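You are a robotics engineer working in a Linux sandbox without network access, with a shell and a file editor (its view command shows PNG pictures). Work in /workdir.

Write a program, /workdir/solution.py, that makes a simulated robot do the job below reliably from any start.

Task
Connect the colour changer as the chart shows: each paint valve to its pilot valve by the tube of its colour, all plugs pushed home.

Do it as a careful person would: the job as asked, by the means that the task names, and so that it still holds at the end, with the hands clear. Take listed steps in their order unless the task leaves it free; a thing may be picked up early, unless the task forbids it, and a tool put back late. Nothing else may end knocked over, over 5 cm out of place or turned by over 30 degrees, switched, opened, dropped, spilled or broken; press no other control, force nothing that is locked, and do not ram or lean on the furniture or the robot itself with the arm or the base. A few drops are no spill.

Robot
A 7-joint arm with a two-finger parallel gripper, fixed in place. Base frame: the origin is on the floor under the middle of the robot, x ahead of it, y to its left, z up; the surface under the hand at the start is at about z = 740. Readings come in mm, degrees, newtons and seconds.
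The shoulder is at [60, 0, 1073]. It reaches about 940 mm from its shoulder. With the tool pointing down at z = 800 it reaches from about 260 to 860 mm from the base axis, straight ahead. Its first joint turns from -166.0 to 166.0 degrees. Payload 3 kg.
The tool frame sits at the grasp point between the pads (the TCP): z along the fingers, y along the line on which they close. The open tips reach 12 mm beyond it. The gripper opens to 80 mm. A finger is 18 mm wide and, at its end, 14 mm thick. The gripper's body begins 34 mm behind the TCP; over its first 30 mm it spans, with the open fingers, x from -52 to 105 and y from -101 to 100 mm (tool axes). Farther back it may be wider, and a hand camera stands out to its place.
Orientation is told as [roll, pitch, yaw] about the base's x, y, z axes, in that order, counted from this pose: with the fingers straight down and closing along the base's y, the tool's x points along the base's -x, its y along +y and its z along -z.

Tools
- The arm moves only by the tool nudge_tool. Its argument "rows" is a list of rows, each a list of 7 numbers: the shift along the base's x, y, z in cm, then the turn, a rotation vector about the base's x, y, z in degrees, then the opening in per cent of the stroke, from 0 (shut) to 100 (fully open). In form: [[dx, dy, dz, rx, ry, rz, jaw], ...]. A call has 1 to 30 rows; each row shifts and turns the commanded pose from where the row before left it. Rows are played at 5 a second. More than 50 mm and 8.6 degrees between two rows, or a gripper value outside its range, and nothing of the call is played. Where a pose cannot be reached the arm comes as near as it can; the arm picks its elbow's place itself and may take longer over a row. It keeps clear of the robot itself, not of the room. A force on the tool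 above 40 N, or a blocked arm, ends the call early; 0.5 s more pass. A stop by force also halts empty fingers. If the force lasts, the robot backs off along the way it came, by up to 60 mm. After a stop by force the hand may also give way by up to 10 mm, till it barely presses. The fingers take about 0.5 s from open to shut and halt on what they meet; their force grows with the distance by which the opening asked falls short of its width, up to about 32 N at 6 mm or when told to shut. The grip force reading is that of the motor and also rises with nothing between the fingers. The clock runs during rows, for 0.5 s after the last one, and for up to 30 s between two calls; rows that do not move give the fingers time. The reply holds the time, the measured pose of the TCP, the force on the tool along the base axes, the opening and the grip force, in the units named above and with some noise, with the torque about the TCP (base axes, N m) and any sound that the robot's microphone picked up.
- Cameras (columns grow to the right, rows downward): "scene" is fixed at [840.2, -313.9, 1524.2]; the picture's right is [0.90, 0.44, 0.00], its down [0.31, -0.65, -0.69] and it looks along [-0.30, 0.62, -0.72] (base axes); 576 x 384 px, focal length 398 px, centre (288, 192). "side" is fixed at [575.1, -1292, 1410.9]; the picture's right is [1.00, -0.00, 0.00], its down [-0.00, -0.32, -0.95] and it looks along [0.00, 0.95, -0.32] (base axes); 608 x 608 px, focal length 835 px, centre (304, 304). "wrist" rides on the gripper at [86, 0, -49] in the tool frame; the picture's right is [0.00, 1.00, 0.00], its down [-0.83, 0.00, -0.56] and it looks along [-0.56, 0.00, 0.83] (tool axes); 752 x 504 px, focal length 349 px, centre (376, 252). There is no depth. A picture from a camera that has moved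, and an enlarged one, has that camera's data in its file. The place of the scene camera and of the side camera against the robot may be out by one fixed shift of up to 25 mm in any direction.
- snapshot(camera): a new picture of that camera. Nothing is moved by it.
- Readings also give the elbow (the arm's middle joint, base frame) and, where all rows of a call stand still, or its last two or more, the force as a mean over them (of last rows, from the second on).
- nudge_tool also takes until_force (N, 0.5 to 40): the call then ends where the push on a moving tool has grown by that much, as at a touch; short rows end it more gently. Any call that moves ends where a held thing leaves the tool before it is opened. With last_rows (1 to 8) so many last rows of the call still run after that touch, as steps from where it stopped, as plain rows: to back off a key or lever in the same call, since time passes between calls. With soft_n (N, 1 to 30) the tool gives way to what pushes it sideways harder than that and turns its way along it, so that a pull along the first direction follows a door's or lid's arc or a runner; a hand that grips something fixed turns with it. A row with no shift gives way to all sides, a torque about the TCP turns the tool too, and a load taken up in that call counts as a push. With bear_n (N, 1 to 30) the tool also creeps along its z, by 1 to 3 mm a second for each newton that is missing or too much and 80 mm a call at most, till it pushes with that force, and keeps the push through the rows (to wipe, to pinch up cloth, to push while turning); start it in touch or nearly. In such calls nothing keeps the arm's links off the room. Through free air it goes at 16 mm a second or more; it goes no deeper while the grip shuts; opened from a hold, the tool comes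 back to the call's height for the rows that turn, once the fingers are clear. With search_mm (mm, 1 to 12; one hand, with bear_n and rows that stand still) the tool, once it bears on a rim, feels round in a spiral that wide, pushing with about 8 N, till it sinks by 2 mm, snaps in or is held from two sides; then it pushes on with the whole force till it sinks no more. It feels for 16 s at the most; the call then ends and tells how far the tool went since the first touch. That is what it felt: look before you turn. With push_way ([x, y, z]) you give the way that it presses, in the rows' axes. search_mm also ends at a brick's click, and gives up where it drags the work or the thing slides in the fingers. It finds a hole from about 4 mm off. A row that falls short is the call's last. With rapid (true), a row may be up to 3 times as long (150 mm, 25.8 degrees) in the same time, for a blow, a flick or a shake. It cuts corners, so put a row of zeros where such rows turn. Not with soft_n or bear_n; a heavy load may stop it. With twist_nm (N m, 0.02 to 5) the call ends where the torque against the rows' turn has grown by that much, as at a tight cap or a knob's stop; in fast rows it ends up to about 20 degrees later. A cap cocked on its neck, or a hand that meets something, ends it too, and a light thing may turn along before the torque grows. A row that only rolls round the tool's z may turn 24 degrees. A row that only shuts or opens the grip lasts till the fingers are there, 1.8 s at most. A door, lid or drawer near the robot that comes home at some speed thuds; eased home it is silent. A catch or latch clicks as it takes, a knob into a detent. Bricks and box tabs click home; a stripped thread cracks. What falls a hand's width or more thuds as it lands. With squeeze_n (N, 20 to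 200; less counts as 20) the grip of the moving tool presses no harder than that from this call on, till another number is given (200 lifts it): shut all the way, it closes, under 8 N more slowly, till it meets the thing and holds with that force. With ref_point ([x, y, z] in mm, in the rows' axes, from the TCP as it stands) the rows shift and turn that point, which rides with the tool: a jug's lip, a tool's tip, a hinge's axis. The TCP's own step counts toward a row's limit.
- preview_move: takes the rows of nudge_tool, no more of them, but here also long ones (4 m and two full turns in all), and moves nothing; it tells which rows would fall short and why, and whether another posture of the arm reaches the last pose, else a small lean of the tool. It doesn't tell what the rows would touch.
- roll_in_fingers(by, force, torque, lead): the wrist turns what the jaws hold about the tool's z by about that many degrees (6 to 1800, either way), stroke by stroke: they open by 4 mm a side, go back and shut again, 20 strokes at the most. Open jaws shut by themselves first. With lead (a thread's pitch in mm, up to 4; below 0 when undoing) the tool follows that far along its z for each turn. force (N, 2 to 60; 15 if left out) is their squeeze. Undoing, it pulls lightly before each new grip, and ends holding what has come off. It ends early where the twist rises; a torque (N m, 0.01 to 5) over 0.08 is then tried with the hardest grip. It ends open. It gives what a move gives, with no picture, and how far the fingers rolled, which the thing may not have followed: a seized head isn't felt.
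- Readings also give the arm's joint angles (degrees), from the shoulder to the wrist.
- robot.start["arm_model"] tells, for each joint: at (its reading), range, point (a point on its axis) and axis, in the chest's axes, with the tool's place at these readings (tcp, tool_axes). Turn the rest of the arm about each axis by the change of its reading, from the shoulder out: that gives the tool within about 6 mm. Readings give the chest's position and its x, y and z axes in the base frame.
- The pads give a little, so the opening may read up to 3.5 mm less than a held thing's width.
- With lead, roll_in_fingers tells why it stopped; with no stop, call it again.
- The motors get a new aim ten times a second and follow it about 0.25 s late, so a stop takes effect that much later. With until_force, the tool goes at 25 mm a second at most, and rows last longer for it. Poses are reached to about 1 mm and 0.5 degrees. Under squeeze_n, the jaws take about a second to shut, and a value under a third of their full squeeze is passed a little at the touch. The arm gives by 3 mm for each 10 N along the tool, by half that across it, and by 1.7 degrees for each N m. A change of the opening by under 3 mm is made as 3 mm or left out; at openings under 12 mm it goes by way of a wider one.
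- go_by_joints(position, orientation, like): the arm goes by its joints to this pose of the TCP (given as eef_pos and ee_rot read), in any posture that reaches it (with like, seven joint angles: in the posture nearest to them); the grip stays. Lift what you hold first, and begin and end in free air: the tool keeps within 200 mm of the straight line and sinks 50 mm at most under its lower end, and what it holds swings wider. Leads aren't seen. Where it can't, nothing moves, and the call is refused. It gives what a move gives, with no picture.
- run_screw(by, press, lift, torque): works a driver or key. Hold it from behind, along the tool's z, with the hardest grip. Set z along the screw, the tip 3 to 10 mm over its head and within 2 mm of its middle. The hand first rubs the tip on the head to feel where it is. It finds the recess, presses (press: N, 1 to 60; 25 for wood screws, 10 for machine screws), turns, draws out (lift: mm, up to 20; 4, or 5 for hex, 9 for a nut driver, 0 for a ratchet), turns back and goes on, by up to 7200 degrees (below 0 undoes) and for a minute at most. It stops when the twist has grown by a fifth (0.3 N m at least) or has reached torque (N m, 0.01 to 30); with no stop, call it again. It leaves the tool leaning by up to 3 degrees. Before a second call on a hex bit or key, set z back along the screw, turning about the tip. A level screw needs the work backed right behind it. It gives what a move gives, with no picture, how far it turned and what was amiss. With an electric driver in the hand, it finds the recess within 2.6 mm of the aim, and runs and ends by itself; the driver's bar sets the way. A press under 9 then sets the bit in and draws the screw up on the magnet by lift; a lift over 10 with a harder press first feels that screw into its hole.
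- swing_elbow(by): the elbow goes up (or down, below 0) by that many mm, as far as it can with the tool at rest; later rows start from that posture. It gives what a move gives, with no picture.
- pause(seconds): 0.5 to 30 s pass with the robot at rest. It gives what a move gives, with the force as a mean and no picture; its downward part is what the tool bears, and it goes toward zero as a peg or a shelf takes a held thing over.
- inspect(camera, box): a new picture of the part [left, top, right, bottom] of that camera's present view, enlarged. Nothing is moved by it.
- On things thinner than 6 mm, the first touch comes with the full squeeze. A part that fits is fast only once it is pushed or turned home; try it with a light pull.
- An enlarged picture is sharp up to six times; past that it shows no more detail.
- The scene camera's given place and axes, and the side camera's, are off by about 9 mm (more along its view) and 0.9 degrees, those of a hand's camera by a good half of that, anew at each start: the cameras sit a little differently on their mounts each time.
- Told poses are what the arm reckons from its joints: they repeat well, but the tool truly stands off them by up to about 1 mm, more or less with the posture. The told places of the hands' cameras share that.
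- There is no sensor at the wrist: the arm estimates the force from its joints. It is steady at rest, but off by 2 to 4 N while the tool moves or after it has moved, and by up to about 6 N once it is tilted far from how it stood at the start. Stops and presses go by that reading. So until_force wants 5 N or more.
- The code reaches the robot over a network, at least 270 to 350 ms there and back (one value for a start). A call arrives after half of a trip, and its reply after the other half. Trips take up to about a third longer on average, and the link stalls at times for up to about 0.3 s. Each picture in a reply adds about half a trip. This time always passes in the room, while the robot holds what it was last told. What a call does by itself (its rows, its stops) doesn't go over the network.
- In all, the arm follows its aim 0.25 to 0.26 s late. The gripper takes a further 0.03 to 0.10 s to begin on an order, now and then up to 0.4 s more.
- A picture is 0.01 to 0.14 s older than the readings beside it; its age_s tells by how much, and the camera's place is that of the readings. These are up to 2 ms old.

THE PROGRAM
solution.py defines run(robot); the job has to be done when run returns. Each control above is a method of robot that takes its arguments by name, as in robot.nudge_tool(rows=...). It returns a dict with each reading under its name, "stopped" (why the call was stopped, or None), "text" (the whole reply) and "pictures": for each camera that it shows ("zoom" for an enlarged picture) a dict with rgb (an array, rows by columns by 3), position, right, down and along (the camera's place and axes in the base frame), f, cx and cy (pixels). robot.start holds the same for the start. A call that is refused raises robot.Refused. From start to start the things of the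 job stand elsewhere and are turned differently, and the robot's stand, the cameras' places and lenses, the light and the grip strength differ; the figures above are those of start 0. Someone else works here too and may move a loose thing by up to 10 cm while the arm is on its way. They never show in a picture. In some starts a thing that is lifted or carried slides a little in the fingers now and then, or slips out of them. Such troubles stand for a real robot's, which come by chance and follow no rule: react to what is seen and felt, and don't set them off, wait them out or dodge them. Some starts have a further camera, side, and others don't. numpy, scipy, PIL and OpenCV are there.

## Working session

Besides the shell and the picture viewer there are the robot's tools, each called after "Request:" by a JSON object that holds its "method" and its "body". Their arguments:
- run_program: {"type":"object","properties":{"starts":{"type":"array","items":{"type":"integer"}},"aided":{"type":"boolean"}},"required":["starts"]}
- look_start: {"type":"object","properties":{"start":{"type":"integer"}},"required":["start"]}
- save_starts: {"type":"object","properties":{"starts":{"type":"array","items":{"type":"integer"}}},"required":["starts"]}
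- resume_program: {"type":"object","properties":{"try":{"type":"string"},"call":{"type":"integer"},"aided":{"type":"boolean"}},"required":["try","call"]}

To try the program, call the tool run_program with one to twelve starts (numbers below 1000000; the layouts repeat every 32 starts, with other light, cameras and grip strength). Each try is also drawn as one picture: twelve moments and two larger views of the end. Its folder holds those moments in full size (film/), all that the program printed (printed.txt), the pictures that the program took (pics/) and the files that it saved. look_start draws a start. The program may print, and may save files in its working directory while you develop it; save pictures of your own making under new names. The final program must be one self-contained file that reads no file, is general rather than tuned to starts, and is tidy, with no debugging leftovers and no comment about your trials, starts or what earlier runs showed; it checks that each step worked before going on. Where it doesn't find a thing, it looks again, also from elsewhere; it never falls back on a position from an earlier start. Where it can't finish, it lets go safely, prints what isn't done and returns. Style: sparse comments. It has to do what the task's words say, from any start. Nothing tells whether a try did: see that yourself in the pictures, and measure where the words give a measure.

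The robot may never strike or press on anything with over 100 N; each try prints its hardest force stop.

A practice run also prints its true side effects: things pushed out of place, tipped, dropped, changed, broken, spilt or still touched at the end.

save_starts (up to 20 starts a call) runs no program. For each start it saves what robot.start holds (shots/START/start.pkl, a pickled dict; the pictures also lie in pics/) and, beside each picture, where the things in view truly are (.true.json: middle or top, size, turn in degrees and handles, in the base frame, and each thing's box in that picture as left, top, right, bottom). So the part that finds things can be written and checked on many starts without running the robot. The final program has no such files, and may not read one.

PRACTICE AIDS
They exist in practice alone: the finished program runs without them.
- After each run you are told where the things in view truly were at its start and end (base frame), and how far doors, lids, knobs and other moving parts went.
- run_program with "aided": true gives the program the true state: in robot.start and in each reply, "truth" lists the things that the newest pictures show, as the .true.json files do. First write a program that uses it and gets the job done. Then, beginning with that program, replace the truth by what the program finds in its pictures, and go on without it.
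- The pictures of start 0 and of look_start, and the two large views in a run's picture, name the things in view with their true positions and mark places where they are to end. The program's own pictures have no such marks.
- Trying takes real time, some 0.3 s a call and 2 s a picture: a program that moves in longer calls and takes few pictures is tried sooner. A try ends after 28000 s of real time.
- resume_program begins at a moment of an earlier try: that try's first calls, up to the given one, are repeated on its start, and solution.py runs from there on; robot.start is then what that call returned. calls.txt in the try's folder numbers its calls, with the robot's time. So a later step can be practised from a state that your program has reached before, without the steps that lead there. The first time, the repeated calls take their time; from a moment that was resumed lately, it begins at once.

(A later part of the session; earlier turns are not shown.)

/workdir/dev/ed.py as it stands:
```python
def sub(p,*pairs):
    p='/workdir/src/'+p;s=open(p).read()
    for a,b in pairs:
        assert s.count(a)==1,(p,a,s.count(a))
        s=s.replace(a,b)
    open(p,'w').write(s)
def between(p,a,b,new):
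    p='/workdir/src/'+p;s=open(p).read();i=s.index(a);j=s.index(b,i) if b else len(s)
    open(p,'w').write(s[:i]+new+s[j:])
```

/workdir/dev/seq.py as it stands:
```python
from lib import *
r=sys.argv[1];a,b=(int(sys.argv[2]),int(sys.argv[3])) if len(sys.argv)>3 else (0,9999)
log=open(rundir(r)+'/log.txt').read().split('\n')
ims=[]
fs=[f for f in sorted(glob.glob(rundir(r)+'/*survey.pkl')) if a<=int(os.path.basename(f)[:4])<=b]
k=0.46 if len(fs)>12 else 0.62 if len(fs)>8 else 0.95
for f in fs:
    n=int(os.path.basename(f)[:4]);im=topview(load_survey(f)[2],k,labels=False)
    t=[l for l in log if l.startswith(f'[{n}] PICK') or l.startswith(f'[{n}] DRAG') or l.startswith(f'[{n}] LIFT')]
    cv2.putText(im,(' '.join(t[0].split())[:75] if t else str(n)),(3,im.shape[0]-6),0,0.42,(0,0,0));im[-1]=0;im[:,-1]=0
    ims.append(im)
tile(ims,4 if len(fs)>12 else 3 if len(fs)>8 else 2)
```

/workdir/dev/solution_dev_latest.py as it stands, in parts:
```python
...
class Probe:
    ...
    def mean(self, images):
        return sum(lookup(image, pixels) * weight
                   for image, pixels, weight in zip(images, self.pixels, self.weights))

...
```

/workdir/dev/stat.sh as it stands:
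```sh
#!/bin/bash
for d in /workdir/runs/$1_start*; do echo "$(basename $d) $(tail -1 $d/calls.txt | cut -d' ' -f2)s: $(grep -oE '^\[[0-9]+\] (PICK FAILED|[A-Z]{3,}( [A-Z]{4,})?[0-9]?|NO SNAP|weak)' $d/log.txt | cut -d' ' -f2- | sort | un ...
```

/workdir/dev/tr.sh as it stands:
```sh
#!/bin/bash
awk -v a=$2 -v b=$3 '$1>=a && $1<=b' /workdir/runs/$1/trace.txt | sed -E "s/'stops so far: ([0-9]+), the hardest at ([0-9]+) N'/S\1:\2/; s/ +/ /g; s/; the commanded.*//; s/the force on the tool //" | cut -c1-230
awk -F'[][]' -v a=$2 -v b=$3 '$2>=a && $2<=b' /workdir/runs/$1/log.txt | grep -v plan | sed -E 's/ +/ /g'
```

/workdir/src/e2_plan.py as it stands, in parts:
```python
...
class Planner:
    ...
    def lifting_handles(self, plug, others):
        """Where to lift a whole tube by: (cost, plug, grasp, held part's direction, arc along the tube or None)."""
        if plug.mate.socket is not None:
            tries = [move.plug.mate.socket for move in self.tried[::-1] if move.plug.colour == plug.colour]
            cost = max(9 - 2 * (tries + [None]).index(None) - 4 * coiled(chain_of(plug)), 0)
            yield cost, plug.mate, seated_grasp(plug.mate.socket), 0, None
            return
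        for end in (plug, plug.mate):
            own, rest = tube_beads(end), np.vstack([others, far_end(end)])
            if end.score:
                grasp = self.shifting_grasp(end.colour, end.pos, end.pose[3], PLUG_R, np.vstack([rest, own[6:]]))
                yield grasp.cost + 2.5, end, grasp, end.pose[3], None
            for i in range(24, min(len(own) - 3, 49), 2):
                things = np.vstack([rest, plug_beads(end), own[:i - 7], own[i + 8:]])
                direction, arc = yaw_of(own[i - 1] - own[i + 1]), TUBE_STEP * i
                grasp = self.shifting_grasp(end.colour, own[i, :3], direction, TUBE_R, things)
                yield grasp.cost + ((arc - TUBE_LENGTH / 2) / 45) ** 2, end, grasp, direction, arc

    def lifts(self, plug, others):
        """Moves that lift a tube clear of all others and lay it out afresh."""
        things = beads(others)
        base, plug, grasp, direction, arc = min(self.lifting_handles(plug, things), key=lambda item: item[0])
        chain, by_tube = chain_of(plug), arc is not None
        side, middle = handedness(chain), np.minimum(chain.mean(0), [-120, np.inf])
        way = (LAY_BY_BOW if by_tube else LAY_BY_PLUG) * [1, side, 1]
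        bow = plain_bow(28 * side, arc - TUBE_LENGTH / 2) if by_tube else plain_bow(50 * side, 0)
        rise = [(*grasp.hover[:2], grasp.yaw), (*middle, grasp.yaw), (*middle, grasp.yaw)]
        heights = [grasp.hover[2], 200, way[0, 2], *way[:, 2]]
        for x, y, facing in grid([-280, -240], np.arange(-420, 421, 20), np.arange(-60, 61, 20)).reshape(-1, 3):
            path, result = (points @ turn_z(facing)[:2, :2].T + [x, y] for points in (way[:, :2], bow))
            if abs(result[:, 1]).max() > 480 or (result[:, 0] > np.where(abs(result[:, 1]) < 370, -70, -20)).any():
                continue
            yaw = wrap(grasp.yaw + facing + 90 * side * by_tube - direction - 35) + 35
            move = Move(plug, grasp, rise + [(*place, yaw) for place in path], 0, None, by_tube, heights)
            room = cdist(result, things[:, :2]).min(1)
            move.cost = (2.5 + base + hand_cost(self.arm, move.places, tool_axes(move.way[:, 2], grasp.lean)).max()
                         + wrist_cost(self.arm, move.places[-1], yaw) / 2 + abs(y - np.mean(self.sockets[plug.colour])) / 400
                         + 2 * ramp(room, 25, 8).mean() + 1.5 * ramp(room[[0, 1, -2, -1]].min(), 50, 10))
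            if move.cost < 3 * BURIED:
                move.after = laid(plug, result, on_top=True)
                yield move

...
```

View /workdir/pics/a.png

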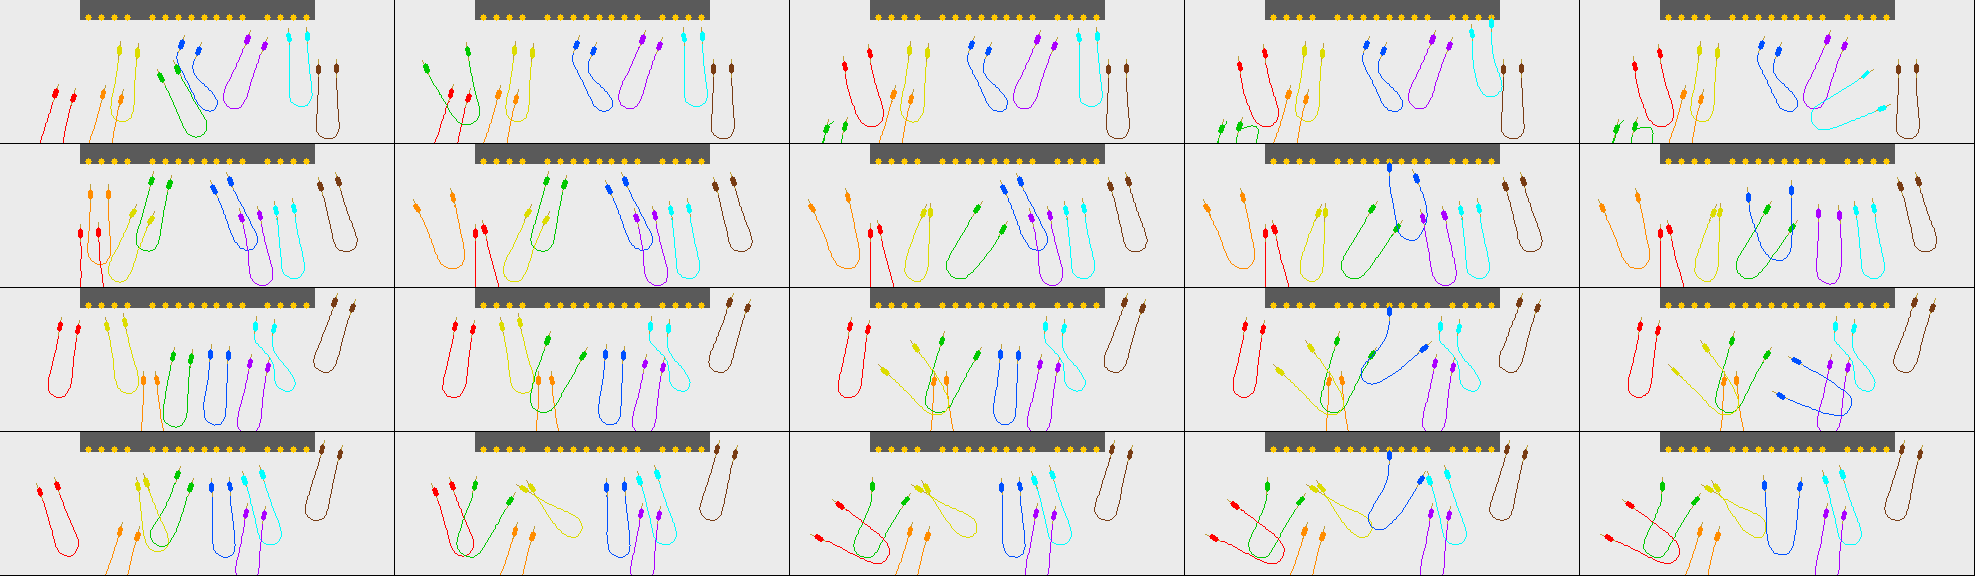

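```bash
cd /workdir/dev && python3 - <<'E'
from ed import *
sub('e2_plan.py',("np.minimum(chain.mean(0), [-120, np.inf])","(-140, chain[:, 1].mean())"),
("yield grasp.cost + 2.5, end, grasp, end.pose[3], None","yield grasp.cost + 1.5 + 2.5 * bool(end.under), end, grasp, end.pose[3], None"))
E
./build.sh && cp ../solution.py ../dev/solution_dev_latest.py
```

```text
1680 solution.py
```

Request:
{"method": "run_program", "body": {"starts": [23127,24312,4107,11284,27,28,29,30,25]}}

```text
start 23127: the program ran to its end; ended at 2554 s after 1379 calls; force stops 1, the hardest at 40 N; side effects: none; picture: runs/017_start23127/film.png
truly, at the start (base frame, mm): red tube middle [298.0, 703.0, 743.0]; red plug middle [324.0, 813.0, 746.0], turned -26.0 degrees; red plug middle [368.0, 792.0, 746.0], turned -26.0 degrees; orange tube middle [289.0, 483.0, 743.0]; orange plug middle [338.0, 586.0, 746.0], turned -38.0 degrees; orange plug middle [376.0, 556.0, 746.0], turned -38.0 degrees; yellow tube middle [382.0, 445.0, 744.0]; yellow plug middle [451.0, 544.0, 746.0], turned -44.0 degrees; yellow plug middle [469.0, 501.0, 746.0], turned -40.0 degrees; green tube middle [418.0, 393.0, 744.0]; green plug middle [493.0, 464.0, 746.0], turned -63.0 degrees; green plug middle [530.0, 438.0, 746.0], turned -59.0 degrees; blue tube middle [565.0, 261.0, 743.0]; blue plug middle [569.0, 375.0, 746.0], turned -14.0 degrees; blue plug middle [615.0, 363.0, 746.0], turned -14.0 degrees; purple tube middle [665.0, 233.0, 744.0]
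truly, at the end (base frame, mm): red tube middle [415.0, 538.0, 761.0]; red plug middle [444.0, 659.0, 780.0], turned -46.0 degrees; red plug middle [538.0, 565.0, 780.0], turned -45.0 degrees; orange tube middle [451.0, 499.0, 760.0]; orange plug middle [492.0, 611.0, 779.0], turned -45.0 degrees; orange plug middle [562.0, 541.0, 780.0], turned -45.0 degrees; yellow tube middle [437.0, 534.0, 767.0]; yellow plug middle [419.0, 683.0, 780.0], turned -46.0 degrees; yellow plug middle [586.0, 516.0, 779.0], turned -45.0 degrees; green tube middle [472.0, 492.0, 762.0]; green plug middle [610.0, 492.0, 780.0], turned 134.0 degrees; green plug middle [468.0, 635.0, 780.0], turned 135.0 degrees; blue tube middle [652.0, 321.0, 759.0]; blue plug middle [634.0, 468.0, 779.0], turned -45.0 degrees; blue plug middle [800.0, 302.0, 780.0], turned -45.0 degrees; purple tube middle [630.0, 323.0, 763.0]
All eight tubes are connected as the chart shows.

start 24312: the program ran to its end; ended at 3494 s after 1823 calls; force stops 3, the hardest at 40 N; side effects: none; picture: runs/017_start24312/film.png
truly, at the start (base frame, mm): red tube middle [269.0, 490.0, 743.0]; red plug middle [296.0, 600.0, 746.0], turned -26.0 degrees; red plug middle [339.0, 579.0, 746.0], turned -26.0 degrees; orange tube middle [288.0, 302.0, 742.0]; orange plug middle [372.0, 377.0, 746.0], turned -60.0 degrees; orange plug middle [396.0, 336.0, 746.0], turned -60.0 degrees; yellow tube middle [445.0, 329.0, 744.0]; yellow plug middle [489.0, 428.0, 746.0], turned -37.0 degrees; yellow plug middle [512.0, 421.0, 747.0], turned -25.0 degrees; green tube middle [484.0, 308.0, 744.0]; green plug middle [585.0, 375.0, 746.0], turned -63.0 degrees; green plug middle [587.0, 328.0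, 746.0], turned -64.0 degrees; blue tube middle [568.0, 190.0, 743.0]; blue plug middle [624.0, 289.0, 746.0], turned -42.0 degrees; blue plug middle [660.0, 257.0, 746.0], turned -42.0 degrees; purple tube middle [567.0, 91.0, 744.0]
truly, at the end (base frame, mm): red tube middle [451.0, 431.0, 760.0]; red plug middle [479.0, 552.0, 780.0], turned -45.0 degrees; red plug middle [573.0, 458.0, 780.0], turned -45.0 degrees; orange tube middle [478.0, 431.0, 768.0]; orange plug middle [527.0, 504.0, 780.0], turned 139.0 degrees; orange plug middle [597.0, 434.0, 780.0], turned -45.0 degrees; yellow tube middle [474.0, 428.0, 761.0]; yellow plug middle [455.0, 577.0, 780.0], turned -45.0 degrees; yellow plug middle [621.0, 410.0, 780.0], turned -45.0 degrees; green tube middle [508.0, 389.0, 758.0]; green plug middle [503.0, 528.0, 780.0], turned -45.0 degrees; green plug middle [645.0, 386.0, 780.0], turned -45.0 degrees; blue tube middle [687.0, 213.0, 767.0]; blue plug middle [669.0, 362.0, 780.0], turned -45.0 degrees; blue plug middle [835.0, 196.0, 780.0], turned -45.0 degrees; purple tube middle [666.0, 216.0, 761.0]
All eight tubes are connected as the chart shows.

start 4107: the program ran to its end; ended at 2018 s after 1118 calls; force stops 5, the hardest at 42 N; side effects: none; picture: runs/017_start4107/film.png
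truly, at the start (base frame, mm): red tube middle [299.0, 518.0, 744.0]; red plug middle [316.0, 636.0, 746.0], turned -19.0 degrees; red plug middle [357.0, 608.0, 746.0], turned -17.0 degrees; orange tube middle [342.0, 468.0, 744.0]; orange plug middle [381.0, 571.0, 746.0], turned -34.0 degrees; orange plug middle [422.0, 551.0, 746.0], turned -34.0 degrees; yellow tube middle [408.0, 437.0, 744.0]; yellow plug middle [472.0, 532.0, 746.0], turned -46.0 degrees; yellow plug middle [503.0, 494.0, 747.0], turned -48.0 degrees; green tube middle [438.0, 415.0, 743.0]; green plug middle [546.0, 457.0, 746.0], turned -82.0 degrees; green plug middle [548.0, 409.0, 746.0], turned -75.0 degrees; blue tube middle [579.0, 280.0, 746.0]; blue plug middle [630.0, 382.0, 746.0], turned -35.0 degrees; blue plug middle [663.0, 352.0, 746.0], turned -41.0 degrees; purple tube middle [605.0, 210.0, 744.0]
truly, at the end (base frame, mm): red tube middle [451.0, 501.0, 762.0]; red plug middle [479.0, 623.0, 780.0], turned -45.0 degrees; red plug middle [573.0, 529.0, 780.0], turned -45.0 degrees; orange tube middle [486.0, 465.0, 761.0]; orange plug middle [527.0, 575.0, 780.0], turned -45.0 degrees; orange plug middle [597.0, 505.0, 780.0], turned -45.0 degrees; yellow tube middle [473.0, 501.0, 760.0]; yellow plug middle [455.0, 647.0, 779.0], turned -45.0 degrees; yellow plug middle [621.0, 481.0, 780.0], turned -45.0 degrees; green tube middle [504.0, 460.0, 760.0]; green plug middle [503.0, 600.0, 780.0], turned -45.0 degrees; green plug middle [645.0, 457.0, 780.0], turned -45.0 degrees; blue tube middle [687.0, 286.0, 762.0]; blue plug middle [669.0, 433.0, 780.0], turned -45.0 degrees; blue plug middle [835.0, 267.0, 780.0], turned -45.0 degrees; purple tube middle [665.0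, 287.0, 761.0]
All eight tubes are connected as the chart shows.

start 11284: the program ran to its end; ended at 2677 s after 1381 calls; force stops 0; side effects: none; picture: runs/017_start11284/film.png
truly, at the start (base frame, mm): red tube middle [262.0, 554.0, 743.0]; red plug middle [338.0, 637.0, 746.0], turned -55.0 degrees; red plug middle [366.0, 598.0, 746.0], turned -55.0 degrees; orange tube middle [330.0, 288.0, 743.0]; orange plug middle [392.0, 382.0, 746.0], turned -45.0 degrees; orange plug middle [417.0, 358.0, 746.0], turned -40.0 degrees; yellow tube middle [384.0, 445.0, 743.0]; yellow plug middle [426.0, 551.0, 746.0], turned -34.0 degrees; yellow plug middle [466.0, 524.0, 746.0], turned -34.0 degrees; green tube middle [419.0, 286.0, 743.0]; green plug middle [493.0, 372.0, 746.0], turned -57.0 degrees; green plug middle [522.0, 334.0, 746.0], turned -52.0 degrees; blue tube middle [498.0, 217.0, 743.0]; blue plug middle [567.0, 307.0, 746.0], turned -50.0 degrees; blue plug middle [598.0, 270.0, 746.0], turned -50.0 degrees; purple tube middle [545.0, 132.0, 743.0]
truly, at the end (base frame, mm): red tube middle [417.0, 466.0, 759.0]; red plug middle [443.0, 588.0, 780.0], turned -46.0 degrees; red plug middle [537.0, 494.0, 780.0], turned -45.0 degrees; orange tube middle [451.0, 428.0, 761.0]; orange plug middle [491.0, 540.0, 780.0], turned -46.0 degrees; orange plug middle [561.0, 470.0, 779.0], turned -46.0 degrees; yellow tube middle [437.0, 465.0, 760.0]; yellow plug middle [419.0, 612.0, 780.0], turned -45.0 degrees; yellow plug middle [586.0, 446.0, 779.0], turned -45.0 degrees; green tube middle [469.0, 424.0, 762.0]; green plug middle [467.0, 564.0, 780.0], turned -45.0 degrees; green plug middle [610.0, 422.0, 780.0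], turned -45.0 degrees; blue tube middle [652.0, 249.0, 764.0]; blue plug middle [634.0, 398.0, 779.0], turned -45.0 degrees; blue plug middle [800.0, 232.0, 780.0], turned -45.0 degrees; purple tube middle [630.0, 252.0, 759.0]
All eight tubes are connected as the chart shows.

start 27: the program ran to its end; ended at 2186 s after 1230 calls; force stops 0; side effects: none; picture: runs/017_start27/film.png
truly, at the start (base frame, mm): red tube middle [267.0, 656.0, 743.0]; red plug middle [292.0, 767.0, 746.0], turned -25.0 degrees; red plug middle [335.0, 746.0, 746.0], turned -25.0 degrees; orange tube middle [247.0, 577.0, 744.0]; orange plug middle [326.0, 657.0, 747.0], turned -57.0 degrees; orange plug middle [354.0, 616.0, 746.0], turned -58.0 degrees; yellow tube middle [286.0, 335.0, 743.0]; yellow plug middle [350.0, 429.0, 746.0], turned -47.0 degrees; yellow plug middle [383.0, 394.0, 746.0], turned -47.0 degrees; green tube middle [329.0, 451.0, 747.0]; green plug middle [371.0, 555.0, 746.0], turned -35.0 degrees; green plug middle [411.0, 528.0, 746.0], turned -35.0 degrees; blue tube middle [420.0, 395.0, 743.0]; blue plug middle [493.0, 487.0, 746.0], turned -68.0 degrees; blue plug middle [511.0, 442.0, 746.0], turned -68.0 degrees; purple tube middle [492.0, 245.0, 743.0]
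truly, at the end (base frame, mm): red tube middle [346.0, 536.0, 761.0]; red plug middle [373.0, 659.0, 780.0], turned -46.0 degrees; red plug middle [467.0, 565.0, 780.0], turned -45.0 degrees; orange tube middle [381.0, 498.0, 761.0]; orange plug middle [421.0, 611.0, 779.0], turned -46.0 degrees; orange plug middle [491.0, 540.0, 779.0], turned -45.0 degrees; yellow tube middle [367.0, 536.0, 761.0]; yellow plug middle [349.0, 683.0, 780.0], turned -45.0 degrees; yellow plug middle [515.0, 517.0, 780.0], turned -45.0 degrees; green tube middle [399.0, 494.0, 762.0]; green plug middle [397.0, 635.0, 780.0], turned -45.0 degrees; green plug middle [539.0, 492.0, 780.0], turned -45.0 degrees; blue tube middle [586.0, 316.0, 768.0]; blue plug middle [563.0, 468.0, 780.0], turned -45.0 degrees; blue plug middle [729.0, 302.0, 780.0], turned -45.0 degrees; purple tube middle [562.0, 321.0, 758.0]
All eight tubes are connected as the chart shows.

start 28: the program ran to its end; ended at 1834 s after 1096 calls; force stops 9, the hardest at 49 N; side effects: none; picture: runs/017_start28/film.png
truly, at the start (base frame, mm): red tube middle [216.0, 398.0, 743.0]; red plug middle [300.0, 473.0, 746.0], turned -60.0 degrees; red plug middle [324.0, 431.0, 746.0], turned -60.0 degrees; orange tube middle [303.0, 304.0, 742.0]; orange plug middle [385.0, 382.0, 746.0], turned -59.0 degrees; orange plug middle [410.0, 341.0, 747.0], turned -58.0 degrees; yellow tube middle [425.0, 346.0, 743.0]; yellow plug middle [497.0, 433.0, 746.0], turned -51.0 degrees; yellow plug middle [527.0, 396.0, 746.0], turned -51.0 degrees; green tube middle [513.0, 194.0, 743.0]; green plug middle [524.0, 307.0, 746.0], turned -18.0 degrees; green plug middle [570.0, 292.0, 746.0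], turned -18.0 degrees; blue tube middle [576.0, 225.0, 743.0]; blue plug middle [624.0, 330.0, 746.0], turned -66.0 degrees; blue plug middle [643.0, 286.0, 746.0], turned -66.0 degrees; purple tube middle [665.0, 151.0, 743.0]
truly, at the end (base frame, mm): red tube middle [487.0, 394.0, 761.0]; red plug middle [514.0, 517.0, 779.0], turned -46.0 degrees; red plug middle [608.0, 423.0, 780.0], turned -45.0 degrees; orange tube middle [523.0, 356.0, 760.0]; orange plug middle [562.0, 469.0, 779.0], turned -45.0 degrees; orange plug middle [632.0, 399.0, 780.0], turned -45.0 degrees; yellow tube middle [509.0, 394.0, 760.0]; yellow plug middle [490.0, 541.0, 780.0], turned -45.0 degrees; yellow plug middle [656.0, 375.0, 780.0], turned -45.0 degrees; green tube middle [542.0, 352.0, 759.0]; green plug middle [538.0, 493.0, 780.0], turned -45.0 degrees; green plug middle [680.0, 351.0, 779.0], turned -45.0 degrees; blue tube middle [732.0, 174.0, 766.0]; blue plug middle [705.0, 327.0, 779.0], turned -45.0 degrees; blue plug middle [871.0, 161.0, 780.0], turned -45.0 degrees; purple tube middle [702.0, 180.0, 759.0]
All eight tubes are connected as the chart shows.

start 29: the program ran to its end; ended at 2079 s after 1155 calls; force stops 0; side effects: none; picture: runs/017_start29/film.png
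truly, at the start (base frame, mm): red tube middle [154.0, 337.0, 743.0]; red plug middle [210.0, 435.0, 746.0], turned -42.0 degrees; red plug middle [247.0, 403.0, 747.0], turned -43.0 degrees; orange tube middle [241.0, 394.0, 743.0]; orange plug middle [302.0, 489.0, 746.0], turned -45.0 degrees; orange plug middle [336.0, 455.0, 746.0], turned -45.0 degrees; yellow tube middle [255.0, 309.0, 744.0]; yellow plug middle [347.0, 374.0, 746.0], turned -67.0 degrees; yellow plug middle [368.0, 328.0, 747.0], turned -69.0 degrees; green tube middle [361.0, 321.0, 743.0]; green plug middle [441.0, 400.0, 746.0], turned -59.0 degrees; green plug middle [468.0, 359.0, 746.0], turned -58.0 degrees; blue tube middle [524.0, 157.0, 743.0]; blue plug middle [541.0, 269.0, 746.0], turned -21.0 degrees; blue plug middle [586.0, 253.0, 746.0], turned -21.0 degrees; purple tube middle [497.0, 58.0, 744.0]
truly, at the end (base frame, mm): red tube middle [345.0, 395.0, 762.0]; red plug middle [373.0, 517.0, 780.0], turned -45.0 degrees; red plug middle [467.0, 423.0, 779.0], turned -45.0 degrees; orange tube middle [378.0, 361.0, 759.0]; orange plug middle [421.0, 469.0, 780.0], turned -45.0 degrees; orange plug middle [491.0, 399.0, 780.0], turned -45.0 degrees; yellow tube middle [367.0, 392.0, 764.0]; yellow plug middle [349.0, 541.0, 780.0], turned -46.0 degrees; yellow plug middle [515.0, 375.0, 779.0], turned -46.0 degrees; green tube middle [400.0, 352.0, 760.0]; green plug middle [397.0, 493.0, 780.0], turned -46.0 degrees; green plug middle [539.0, 351.0, 780.0], turned -45.0 degrees; blue tube middle [582.0, 180.0, 760.0]; blue plug middle [563.0, 327.0, 779.0], turned -45.0 degrees; blue plug middle [729.0, 161.0, 780.0], turned -45.0 degrees; purple tube middle [560.0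, 181.0, 760.0]
All eight tubes are connected as the chart shows.

start 30: the program ran to its end; ended at 2190 s after 1253 calls; force stops 3, the hardest at 41 N; side effects: none; picture: runs/017_start30/film.png
truly, at the start (base frame, mm): red tube middle [237.0, 549.0, 743.0]; red plug middle [332.0, 610.0, 746.0], turned -70.0 degrees; red plug middle [349.0, 565.0, 746.0], turned -70.0 degrees; orange tube middle [328.0, 383.0, 743.0]; orange plug middle [357.0, 492.0, 746.0], turned -27.0 degrees; orange plug middle [400.0, 470.0, 746.0], turned -27.0 degrees; yellow tube middle [385.0, 234.0, 743.0]; yellow plug middle [458.0, 320.0, 746.0], turned -52.0 degrees; yellow plug middle [487.0, 283.0, 747.0], turned -52.0 degrees; green tube middle [513.0, 296.0, 743.0]; green plug middle [562.0, 398.0, 746.0], turned -38.0 degrees; green plug middle [600.0, 369.0, 746.0], turned -38.0 degrees; blue tube middle [487.0, 231.0, 744.0]; blue plug middle [541.0, 332.0, 746.0], turned -45.0 degrees; blue plug middle [575.0, 298.0, 746.0], turned -45.0 degrees; purple tube middle [625.0, 124.0, 743.0]
truly, at the end (base frame, mm): red tube middle [452.0, 430.0, 761.0]; red plug middle [479.0, 552.0, 779.0], turned -45.0 degrees; red plug middle [573.0, 459.0, 780.0], turned -45.0 degrees; orange tube middle [485.0, 394.0, 759.0]; orange plug middle [527.0, 504.0, 780.0], turned -45.0 degrees; orange plug middle [597.0, 434.0, 779.0], turned -45.0 degrees; yellow tube middle [473.0, 428.0, 762.0]; yellow plug middle [455.0, 577.0, 780.0], turned -45.0 degrees; yellow plug middle [621.0, 410.0, 780.0], turned -45.0 degrees; green tube middle [505.0, 388.0, 760.0]; green plug middle [503.0, 528.0, 780.0], turned -45.0 degrees; green plug middle [645.0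, 386.0, 780.0], turned -45.0 degrees; blue tube middle [690.0, 217.0, 764.0]; blue plug middle [669.0, 362.0, 779.0], turned -44.0 degrees; blue plug middle [835.0, 196.0, 780.0], turned -45.0 degrees; purple tube middle [666.0, 217.0, 758.0]
All eight tubes are connected as the chart shows.

start 25: the program ran to its end; ended at 2117 s after 1201 calls; force stops 2, the hardest at 47 N; side effects: none; picture: runs/017_start25/film.png
truly, at the start (base frame, mm): red tube middle [382.0, 534.0, 743.0]; red plug middle [394.0, 647.0, 746.0], turned -18.0 degrees; red plug middle [439.0, 632.0, 746.0], turned -18.0 degrees; orange tube middle [409.0, 406.0, 743.0]; orange plug middle [466.0, 504.0, 746.0], turned -43.0 degrees; orange plug middle [501.0, 471.0, 746.0], turned -43.0 degrees; yellow tube middle [486.0, 315.0, 743.0]; yellow plug middle [544.0, 412.0, 746.0], turned -43.0 degrees; yellow plug middle [579.0, 379.0, 746.0], turned -43.0 degrees; green tube middle [495.0, 187.0, 743.0]; green plug middle [555.0, 283.0, 746.0], turned -45.0 degrees; green plug middle [589.0, 249.0, 746.0], turned -45.0 degrees; blue tube middle [661.0, 174.0, 743.0]; blue plug middle [718.0, 272.0, 746.0], turned -42.0 degrees; blue plug middle [753.0, 240.0, 746.0], turned -42.0 degrees; purple tube middle [627.0, 79.0, 744.0]
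truly, at the end (base frame, mm): red tube middle [488.0, 395.0, 759.0]; red plug middle [514.0, 517.0, 779.0], turned -45.0 degrees; red plug middle [608.0, 423.0, 779.0], turned -45.0 degrees; orange tube middle [519.0, 360.0, 762.0]; orange plug middle [562.0, 469.0, 780.0], turned -45.0 degrees; orange plug middle [632.0, 399.0, 779.0], turned -45.0 degrees; yellow tube middle [509.0, 394.0, 760.0]; yellow plug middle [490.0, 541.0, 780.0], turned -45.0 degrees; yellow plug middle [656.0, 375.0, 779.0], turned -45.0 degrees; green tube middle [540.0, 353.0, 762.0]; green plug middle [538.0, 493.0, 780.0], turned -45.0 degrees; green plug middle [680.0, 351.0, 780.0], turned -45.0 degrees; blue tube middle [723.0, 178.0, 765.0]; blue plug middle [705.0, 327.0, 780.0], turned -45.0 degrees; blue plug middle [871.0, 161.0, 780.0], turned -45.0 degrees; purple tube middle [703.0, 180.0, 759.0]
All eight tubes are connected as the chart shows.
```

```bash
cd /workdir; dev/stat.sh 017; for s in 28 25; do echo == $s; grep -E "stops so far" runs/017_start$s/trace.txt | grep -E "force on the tool" | sed -E "s/ +/ /g; s/; the commanded.*//" | cut -c1-220 | head -12; done; grep -E "^\[[0-9]+\] [A-Z]{3}" runs/017_start24312/log.txt | sed -E 's/ +/ /g' | cut -c1-170; cat dev/t13.py
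```

```text
017_start11284 2677.0s:  DRAG=1 LIFT=8 PICK=16 UNWIND=10
017_start23127 2553.7s:  DRAG=1 LIFT=5 NO SNAP=1 PICK=17 ROCK=1 SURVEY2=3 UNWIND=8
017_start24312 3493.6s:  LIFT=18 NO SNAP=1 PICK=16 PICK FAILED=8 ROCK=1 SURVEY2=6 UNWIND=9
017_start25 2116.4s:  DRAG=1 LIFT=2 MISS=4 PICK=17 PICK FAILED=1 ROCK=1 UNWIND=8
017_start27 2185.4s:  DRAG=1 LIFT=4 PICK=17 PICK FAILED=1 UNWIND=7
017_start28 1833.6s:  DRAG=1 LIFT=1 NO SNAP=1 PICK=16 ROCK=1 UNWIND=6
017_start29 2078.5s:  LIFT=3 PICK=16 UNWIND=17
017_start30 2190.1s:  DRAG=4 LIFT=2 PICK=16 UNWIND=5
017_start4107 2017.2s:  LIFT=3 MISS=1 PICK=16 ROCK=1 UNWIND=3
== 28
344 587.2 [ -21.8 -286.7 46.8] [ 0.6 -24.3 -0.2] F [-2.7 -0.3 1.2] w 11.8 [ 12. 71. -9. 53. 35. 41. -58.] ['stops so far: 1, the hardest at 40 N', 'stopped in row 8: the force on the tool passed its limit at 40 N (the re
345 589.2 [ -21.5 -286.8 47.1] [ 0.8 -24.3 -0.1] F [-1.8 -1. 5.6] w 11.8 [ 12. 71. -9. 52. 35. 42. -58.] ['stops so far: 2, the hardest at 44 N', 'stopped in row 6: the force on the tool passed its limit at 44 N (the rea
350 596.4 [ -20.3 -287. 47. ] [ -0.2 -24.8 0.7] F [-3. 2.2 3.1] w 11.8 [ 12. 71. -8. 53. 35. 40. -59.] ['stops so far: 3, the hardest at 44 N', 'stopped in row 6: the force on the tool passed its limit at 40 N (the readi
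351 598.4 [ -19.1 -287.1 47. ] [ -0.1 -25.4 1.1] F [-1.4 1.7 3.6] w 11.8 [ 11. 71. -8. 53. 35. 40. -60.] ['stops so far: 4, the hardest at 49 N', 'stopped in row 6: the force on the tool passed its limit at 49 N (the rea
352 600.6 [ -17.7 -287.1 46.8] [ -0.3 -26.2 1.2] F [-5.6 2.9 5.8] w 11.8 [ 11. 71. -7. 53. 35. 39. -61.] ['heard: snap', 'stops so far: 5, the hardest at 49 N', 'stopped in row 6: the force on the tool passed its limit a
539 890.9 [-23.8 16.9 48.9] [ 0.2 -25. 0.1] F [-0.3 1.1 -0.6] w 11.5 [ -1. 51. 27. 103. -47. 10. 13.] ['stops so far: 5, the hardest at 49 N', "stopped in row 8: the force on the tool changed by as much as was asked
883 1452.0 [ -18.1 -286.7 47.9] [ 0.3 -24.7 0. ] F [-3.3 2. 2.5] w 11.8 [ 0. 71. 12. 53. 8. 38. -48.] ['stops so far: 6, the hardest at 49 N', 'stopped in row 6: the force on the tool passed its limit at 45 N (the readin
884 1454.0 [ -18.1 -286.9 47.8] [ 0.2 -24.9 0.6] F [-6.3 5.7 2.8] w 11.8 [ 0. 72. 13. 53. 8. 38. -49.] ['stops so far: 7, the hardest at 49 N', 'stopped in row 5: the force on the tool passed its limit at 48 N (the readi
896 1476.1 [ -15.7 -252.4 48.5] [ 0.5 -25.5 -0.2] F [-5.3 2.8 0.4] w 11.6 [ 1. 66. 14. 65. 8. 31. -47.] ['stops so far: 8, the hardest at 49 N', 'stopped in row 6: the force on the tool passed its limit at 40 N (the read
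897 1478.1 [ -15.3 -252.4 48.5] [ 0.4 -25.8 -0.1] F [-6. 2. -0.1] w 11.6 [ 0. 66. 14. 65. 8. 31. -47.] ['stops so far: 9, the hardest at 49 N', 'stopped in row 6: the force on the tool passed its limit at 44 N (the readi
== 25
985 1724.0 [ -18.5 -286.8 47.4] [ 0. -25.3 -0. ] F [-3.3 2.1 -0.4] w 11.8 [ 4. 71. 5. 54. 18. 37. -52.] ['stops so far: 1, the hardest at 41 N', 'stopped in row 6: the force on the tool passed its limit at 41 N (the read
986 1725.8 [ -18.1 -286.9 47.3] [ -0.1 -25.6 0.4] F [-7.4 4. 1.5] w 11.8 [ 4. 71. 6. 54. 18. 37. -53.] ['stops so far: 2, the hardest at 47 N', 'stopped in row 6: the force on the tool passed its limit at 47 N (the readi
[49] LIFT yellow [-93.2 156.9 6.8 7.4 0. ] to [-280. 340. 110.] [-266.4 106.3 15.7] 134.91 25.0 True cost 6.27 2.26
[60] PICK FAILED
[86] LIFT yellow [-72.7 142.5 6.9 11.1 -0.1] to [-280. 140. -50.] [-221.3 86.7 13. ] 22.73 0.0 True cost 4.28 0.22
[126] LIFT brown [ 3.7 -328.1 6.5 -14.4 -2.5] to [-280. -140. 30.] [-177.5 -296.3 13. ] 55.81 0.0 True cost 3.23 0.1
[166] LIFT purple [-164. -126.8 6.8 -8. 1. ] to [-280. 100. 30.] [-345.6 -134.2 13. ] 73.54 0.0 True cost 5.28 0.18
[206] LIFT blue [-94.9 -84.8 6.6 0.5 0.5] to [-280. 280. -30.] [-279.4 -79. 13. ] -64.46 0.0 True cost 5.1 0.14
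[247] LIFT purple [-151.1 -12.8 6.6 -45. 1. ] to [-280. 100. 30.] [-305.4 81.6 13. ] 52.75 0.0 True cost 3.17 0.09
[287] PICK white [ -76.9 -123.9 6.8 16.6 0.5] to -85.0 [ -82.1 -125.5 15.7] 16.61 25.0 False cost 1.69 1.69
[333] PICK brown [-171.9 -283. 6.4 -114.9 -0.5] to -119.0 [-169.9 -277.9 15.7] -104.87 25.0 False cost 0.96 0.96
[379] PICK brown [-126. -232.4 6.6 -71.4 -1.6] to -218.0 [-127.8 -227.2 15.7] -71.4 25.0 False cost 0.39 0.39
[425] PICK white [ -56.5 -178.8 6.5 -31.1 -0.5] to -286.0 [ -61.2 -175.9 15.7] -31.15 25.0 False cost 0.07 0.07
[471] PICK green [-61.3 47.3 6.5 -62.4 1. ] to 218.0 [-64.6 51.4 15.7] -32.4 25.0 False cost 1.38 1.38
[518] LIFT orange [-234.9 203.8 6.9 -19.4 0.4] to [-280. 180. 30.] [-409.5 221.8 13. ] 75.57 0.0 True cost 4.26 0.18
[519] UNWIND [ 17.5 10.2 49.1 129.8 -1.6 59.8 23.2] [ 12.5 -11.6 50.2 123.1 13.6 81.6 11.8] [-281.7 334.3 339.5]
[532] PICK FAILED
[533] UNWIND [ 93.6 -23.3 -48.2 173.3 -38.3 28.2 -37.8] [107.8 -24.8 -46. 134.9 -19.3 64.4 -47.5] [-256. 256.7 339.8]
[561] PICK green [-102.3 38.2 6.3 -61.6 0.4] to 17.0 [-104.9 43.1 15.7] -61.59 25.0 False cost 0.28 0.28
[584] UNWIND [ 25.3 35. 48. 100.8 -21.8 68. 35.7] [ 6.6 -18.4 54.3 126.3 17.9 77.8 6.9] [-279.7 327.4 340.6]
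[610] LIFT yellow [-131.9 163.6 6.9 7.5 0. ] to [-280. 140. -50.] [-297.4 150.6 13. ] -36.64 0.0 True cost 3.74 0.17
[650] LIFT yellow [-128. 186.5 6.7 29.4 -0.3] to [-280. 140. -50.] [-281.9 140.5 13. ] -40.48 0.0 True cost 3.62 0.06
[690] LIFT yellow [-128.5 176.3 7.1 24.1 -0.3] to [-280. 140. -50.] [-293.8 151.5 13. ] -52.38 0.0 True cost 4.23 0.9
[730] LIFT orange [-235. 203.2 6.8 -17.7 0.7] to [-280. -160. 30.] [-397.4 238.3 13. ] 39.87 0.0 True cost 3.51 0.05
[741] PICK FAILED
[767] PICK yellow [-129.1 198.5 6.8 34.6 -0.6] to 51.0 [-133.6 195.4 15.7] 34.61 25.0 False cost 0.15 0.15
[833] SURVEY2 16 seated 7 latched 7
[833] LIFT orange [-233.1 174.4 12.4 -2.3 13.1] to [-280. 40. -110.] [-397.5 207.6 13. ] -57.92 0.0 True cost 5.53 0.18
[844] PICK FAILED
[890] SURVEY2 16 seated 7 latched 7
[890] LIFT orange [-219.9 185.2 6.5 -18.8 0.1] to [-280. -160. 30.] [-379. 246.4 13. ] 11.17 0.0 True cost 3.71 0.0
[901] PICK FAILED
[924] UNWIND [ 74.9 8. -48.5 131.6 0.4 59.3 -19.5] [ 77.7 -11.4 -48. 123.3 -12.5 81.5 -9.8] [-275.2 3.1 340.2]
[950] SURVEY2 15 seated 7 latched 7
[950] LIFT orange [-220. 185.2 6.5 -19. 0.4] to [-280. -140. 30.] [-395.2 235.5 13. ] 52.5 0.0 True cost 4.05 0.79
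[961] PICK FAILED
[1007] SURVEY2 16 seated 7 latched 7
[1007] LIFT orange [-233. 174.4 11.5 -2.5 15.1] to [-280. -160. -50.] [-383.1 194.5 13. ] -30.49 0.0 True cost 5.58 0.03
[1018] PICK FAILED
[1064] SURVEY2 16 seated 7 latched 7
[1064] LIFT orange [-232.5 173.4 7.3 -6.9 -0.9] to [-280. 40. -90.] [-397.9 207.8 13. ] -35.4 0.0 True cost 5.9 1.03
[1075] PICK FAILED
[1076] UNWIND [ 19.1 -20.1 45.2 171.7 33. 27. 22.7] [ 8.9 -22.9 42. 134.9 16.9 63.9 31.2] [-251.3 232. 340. ]
[1124] SURVEY2 15 seated 7 latched 7
[1124] LIFT orange [-220. 185.3 6.6 -18.9 0.2] to [-280. -160. 30.] [-359.4 244.7 13. ] -15.43 0.0 True cost 4.51 0.01
[1165] LIFT orange [-141.9 -306. 6.6 -37.4 -0.9] to [-280. -420. -30.] [-305.9 -212.8 13. ] -62.94 0.0 True cost 5.16 0.13
[1205] PICK yellow [-150.1 272.2 6.9 86.2 -0.2] to 286.0 [-150.4 266.7 15.7] 86.24 25.0 False cost 0.48 0.48
[1228] UNWIND [102.6 31.3 -45.5 103.9 26.5 68.7 0.8] [116.1 -16.1 -50.1 126.6 -7.8 75.6 25.9] [-269.4 303.2 339.6]
[1254] PICK red [-92.4 369.2 6.5 18.9 0.1] to 119.0 [-97.6 367.4 15.7] 18.89 25.0 False cost 0.06 0.06
[1300] PICK red [-120. 358.4 7.1 74.4 -0.4] to 252.0 [-121.5 353.1 15.7] 74.36 25.0 False cost 0.36 0.36
[1339] UNWIND [ 33.8 44.2 -45.1 87.1 17.2 71.6 -57.2] [ 62.5 -18.7 -56.5 125.9 -26. 80.8 -27.6] [-400.8 -181.3 340.3]
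[1349] PICK purple [-220.9 -72.3 6.2 -60.5 0.9] to -184.0 [-223.6 -67.5 15.7] -60.5 25.0 False cost 0.26 0.26
[1370] UNWIND [-31.4 61.8 56.9 94.4 -60.6 33.9 1.4] [-103.1 52.2 120.2 149. -49.1 46.3 5.4] [-296.6 -47.9 340.6]
[1398] PICK purple [-130.5 -24.2 6.5 58. 0.4] to -51.0 [-133.4 -28.8 15.7] 57.96 25.0 False cost 0.22 0.22
[1445] PICK blue [-145.9 400.4 6.8 59. -0. ] to -252.0 [-148.7 395.7 15.7] 59.01 25.0 False cost 0.22 0.22
[1492] PICK blue [-163.1 -48.5 6.3 69.3 1. ] to -17.0 [-165.1 -53.7 15.7] 69.27 25.0 False cost 0.49 0.49
[1515] UNWIND [ 36.3 56.5 -46.7 64.4 17.4 72.1 -47.1] [ 128.6 30.4 -122.4 135.4 4.6 62.3 -46.4] [-356. -135.6 339.6]
[1541] PICK orange [-149.4 -303.4 6.1 54.7 1.3] to 85.0 [-152.6 -307.9 15.7] 54.74 25.0 False cost 0.23 0.23
[1577] PICK orange [-186.7 -91.8 6.7 -91.6 -0.2] to 184.0 [-187.8 -83.8 15.7] -51.56 25.0 False cost 3.3 3.3
[1592] ROCK
from lib import *
ims=[]
for r in sys.argv[1:]:
    P=pic_files(r);fs=[f for f in P.values() if 'zoom' in f][-4:]
    for f in fs[::-1]:
        im=np.array(Image.open(f).convert('RGB'));im=cv2.resize(im,(480,156),interpolation=cv2.INTER_AREA);ims.append(im[10:120])
tile(ims,4)
```

```bash
cd /workdir/dev && python3 seq.py 017_start24312
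```

```text
(no output)
```

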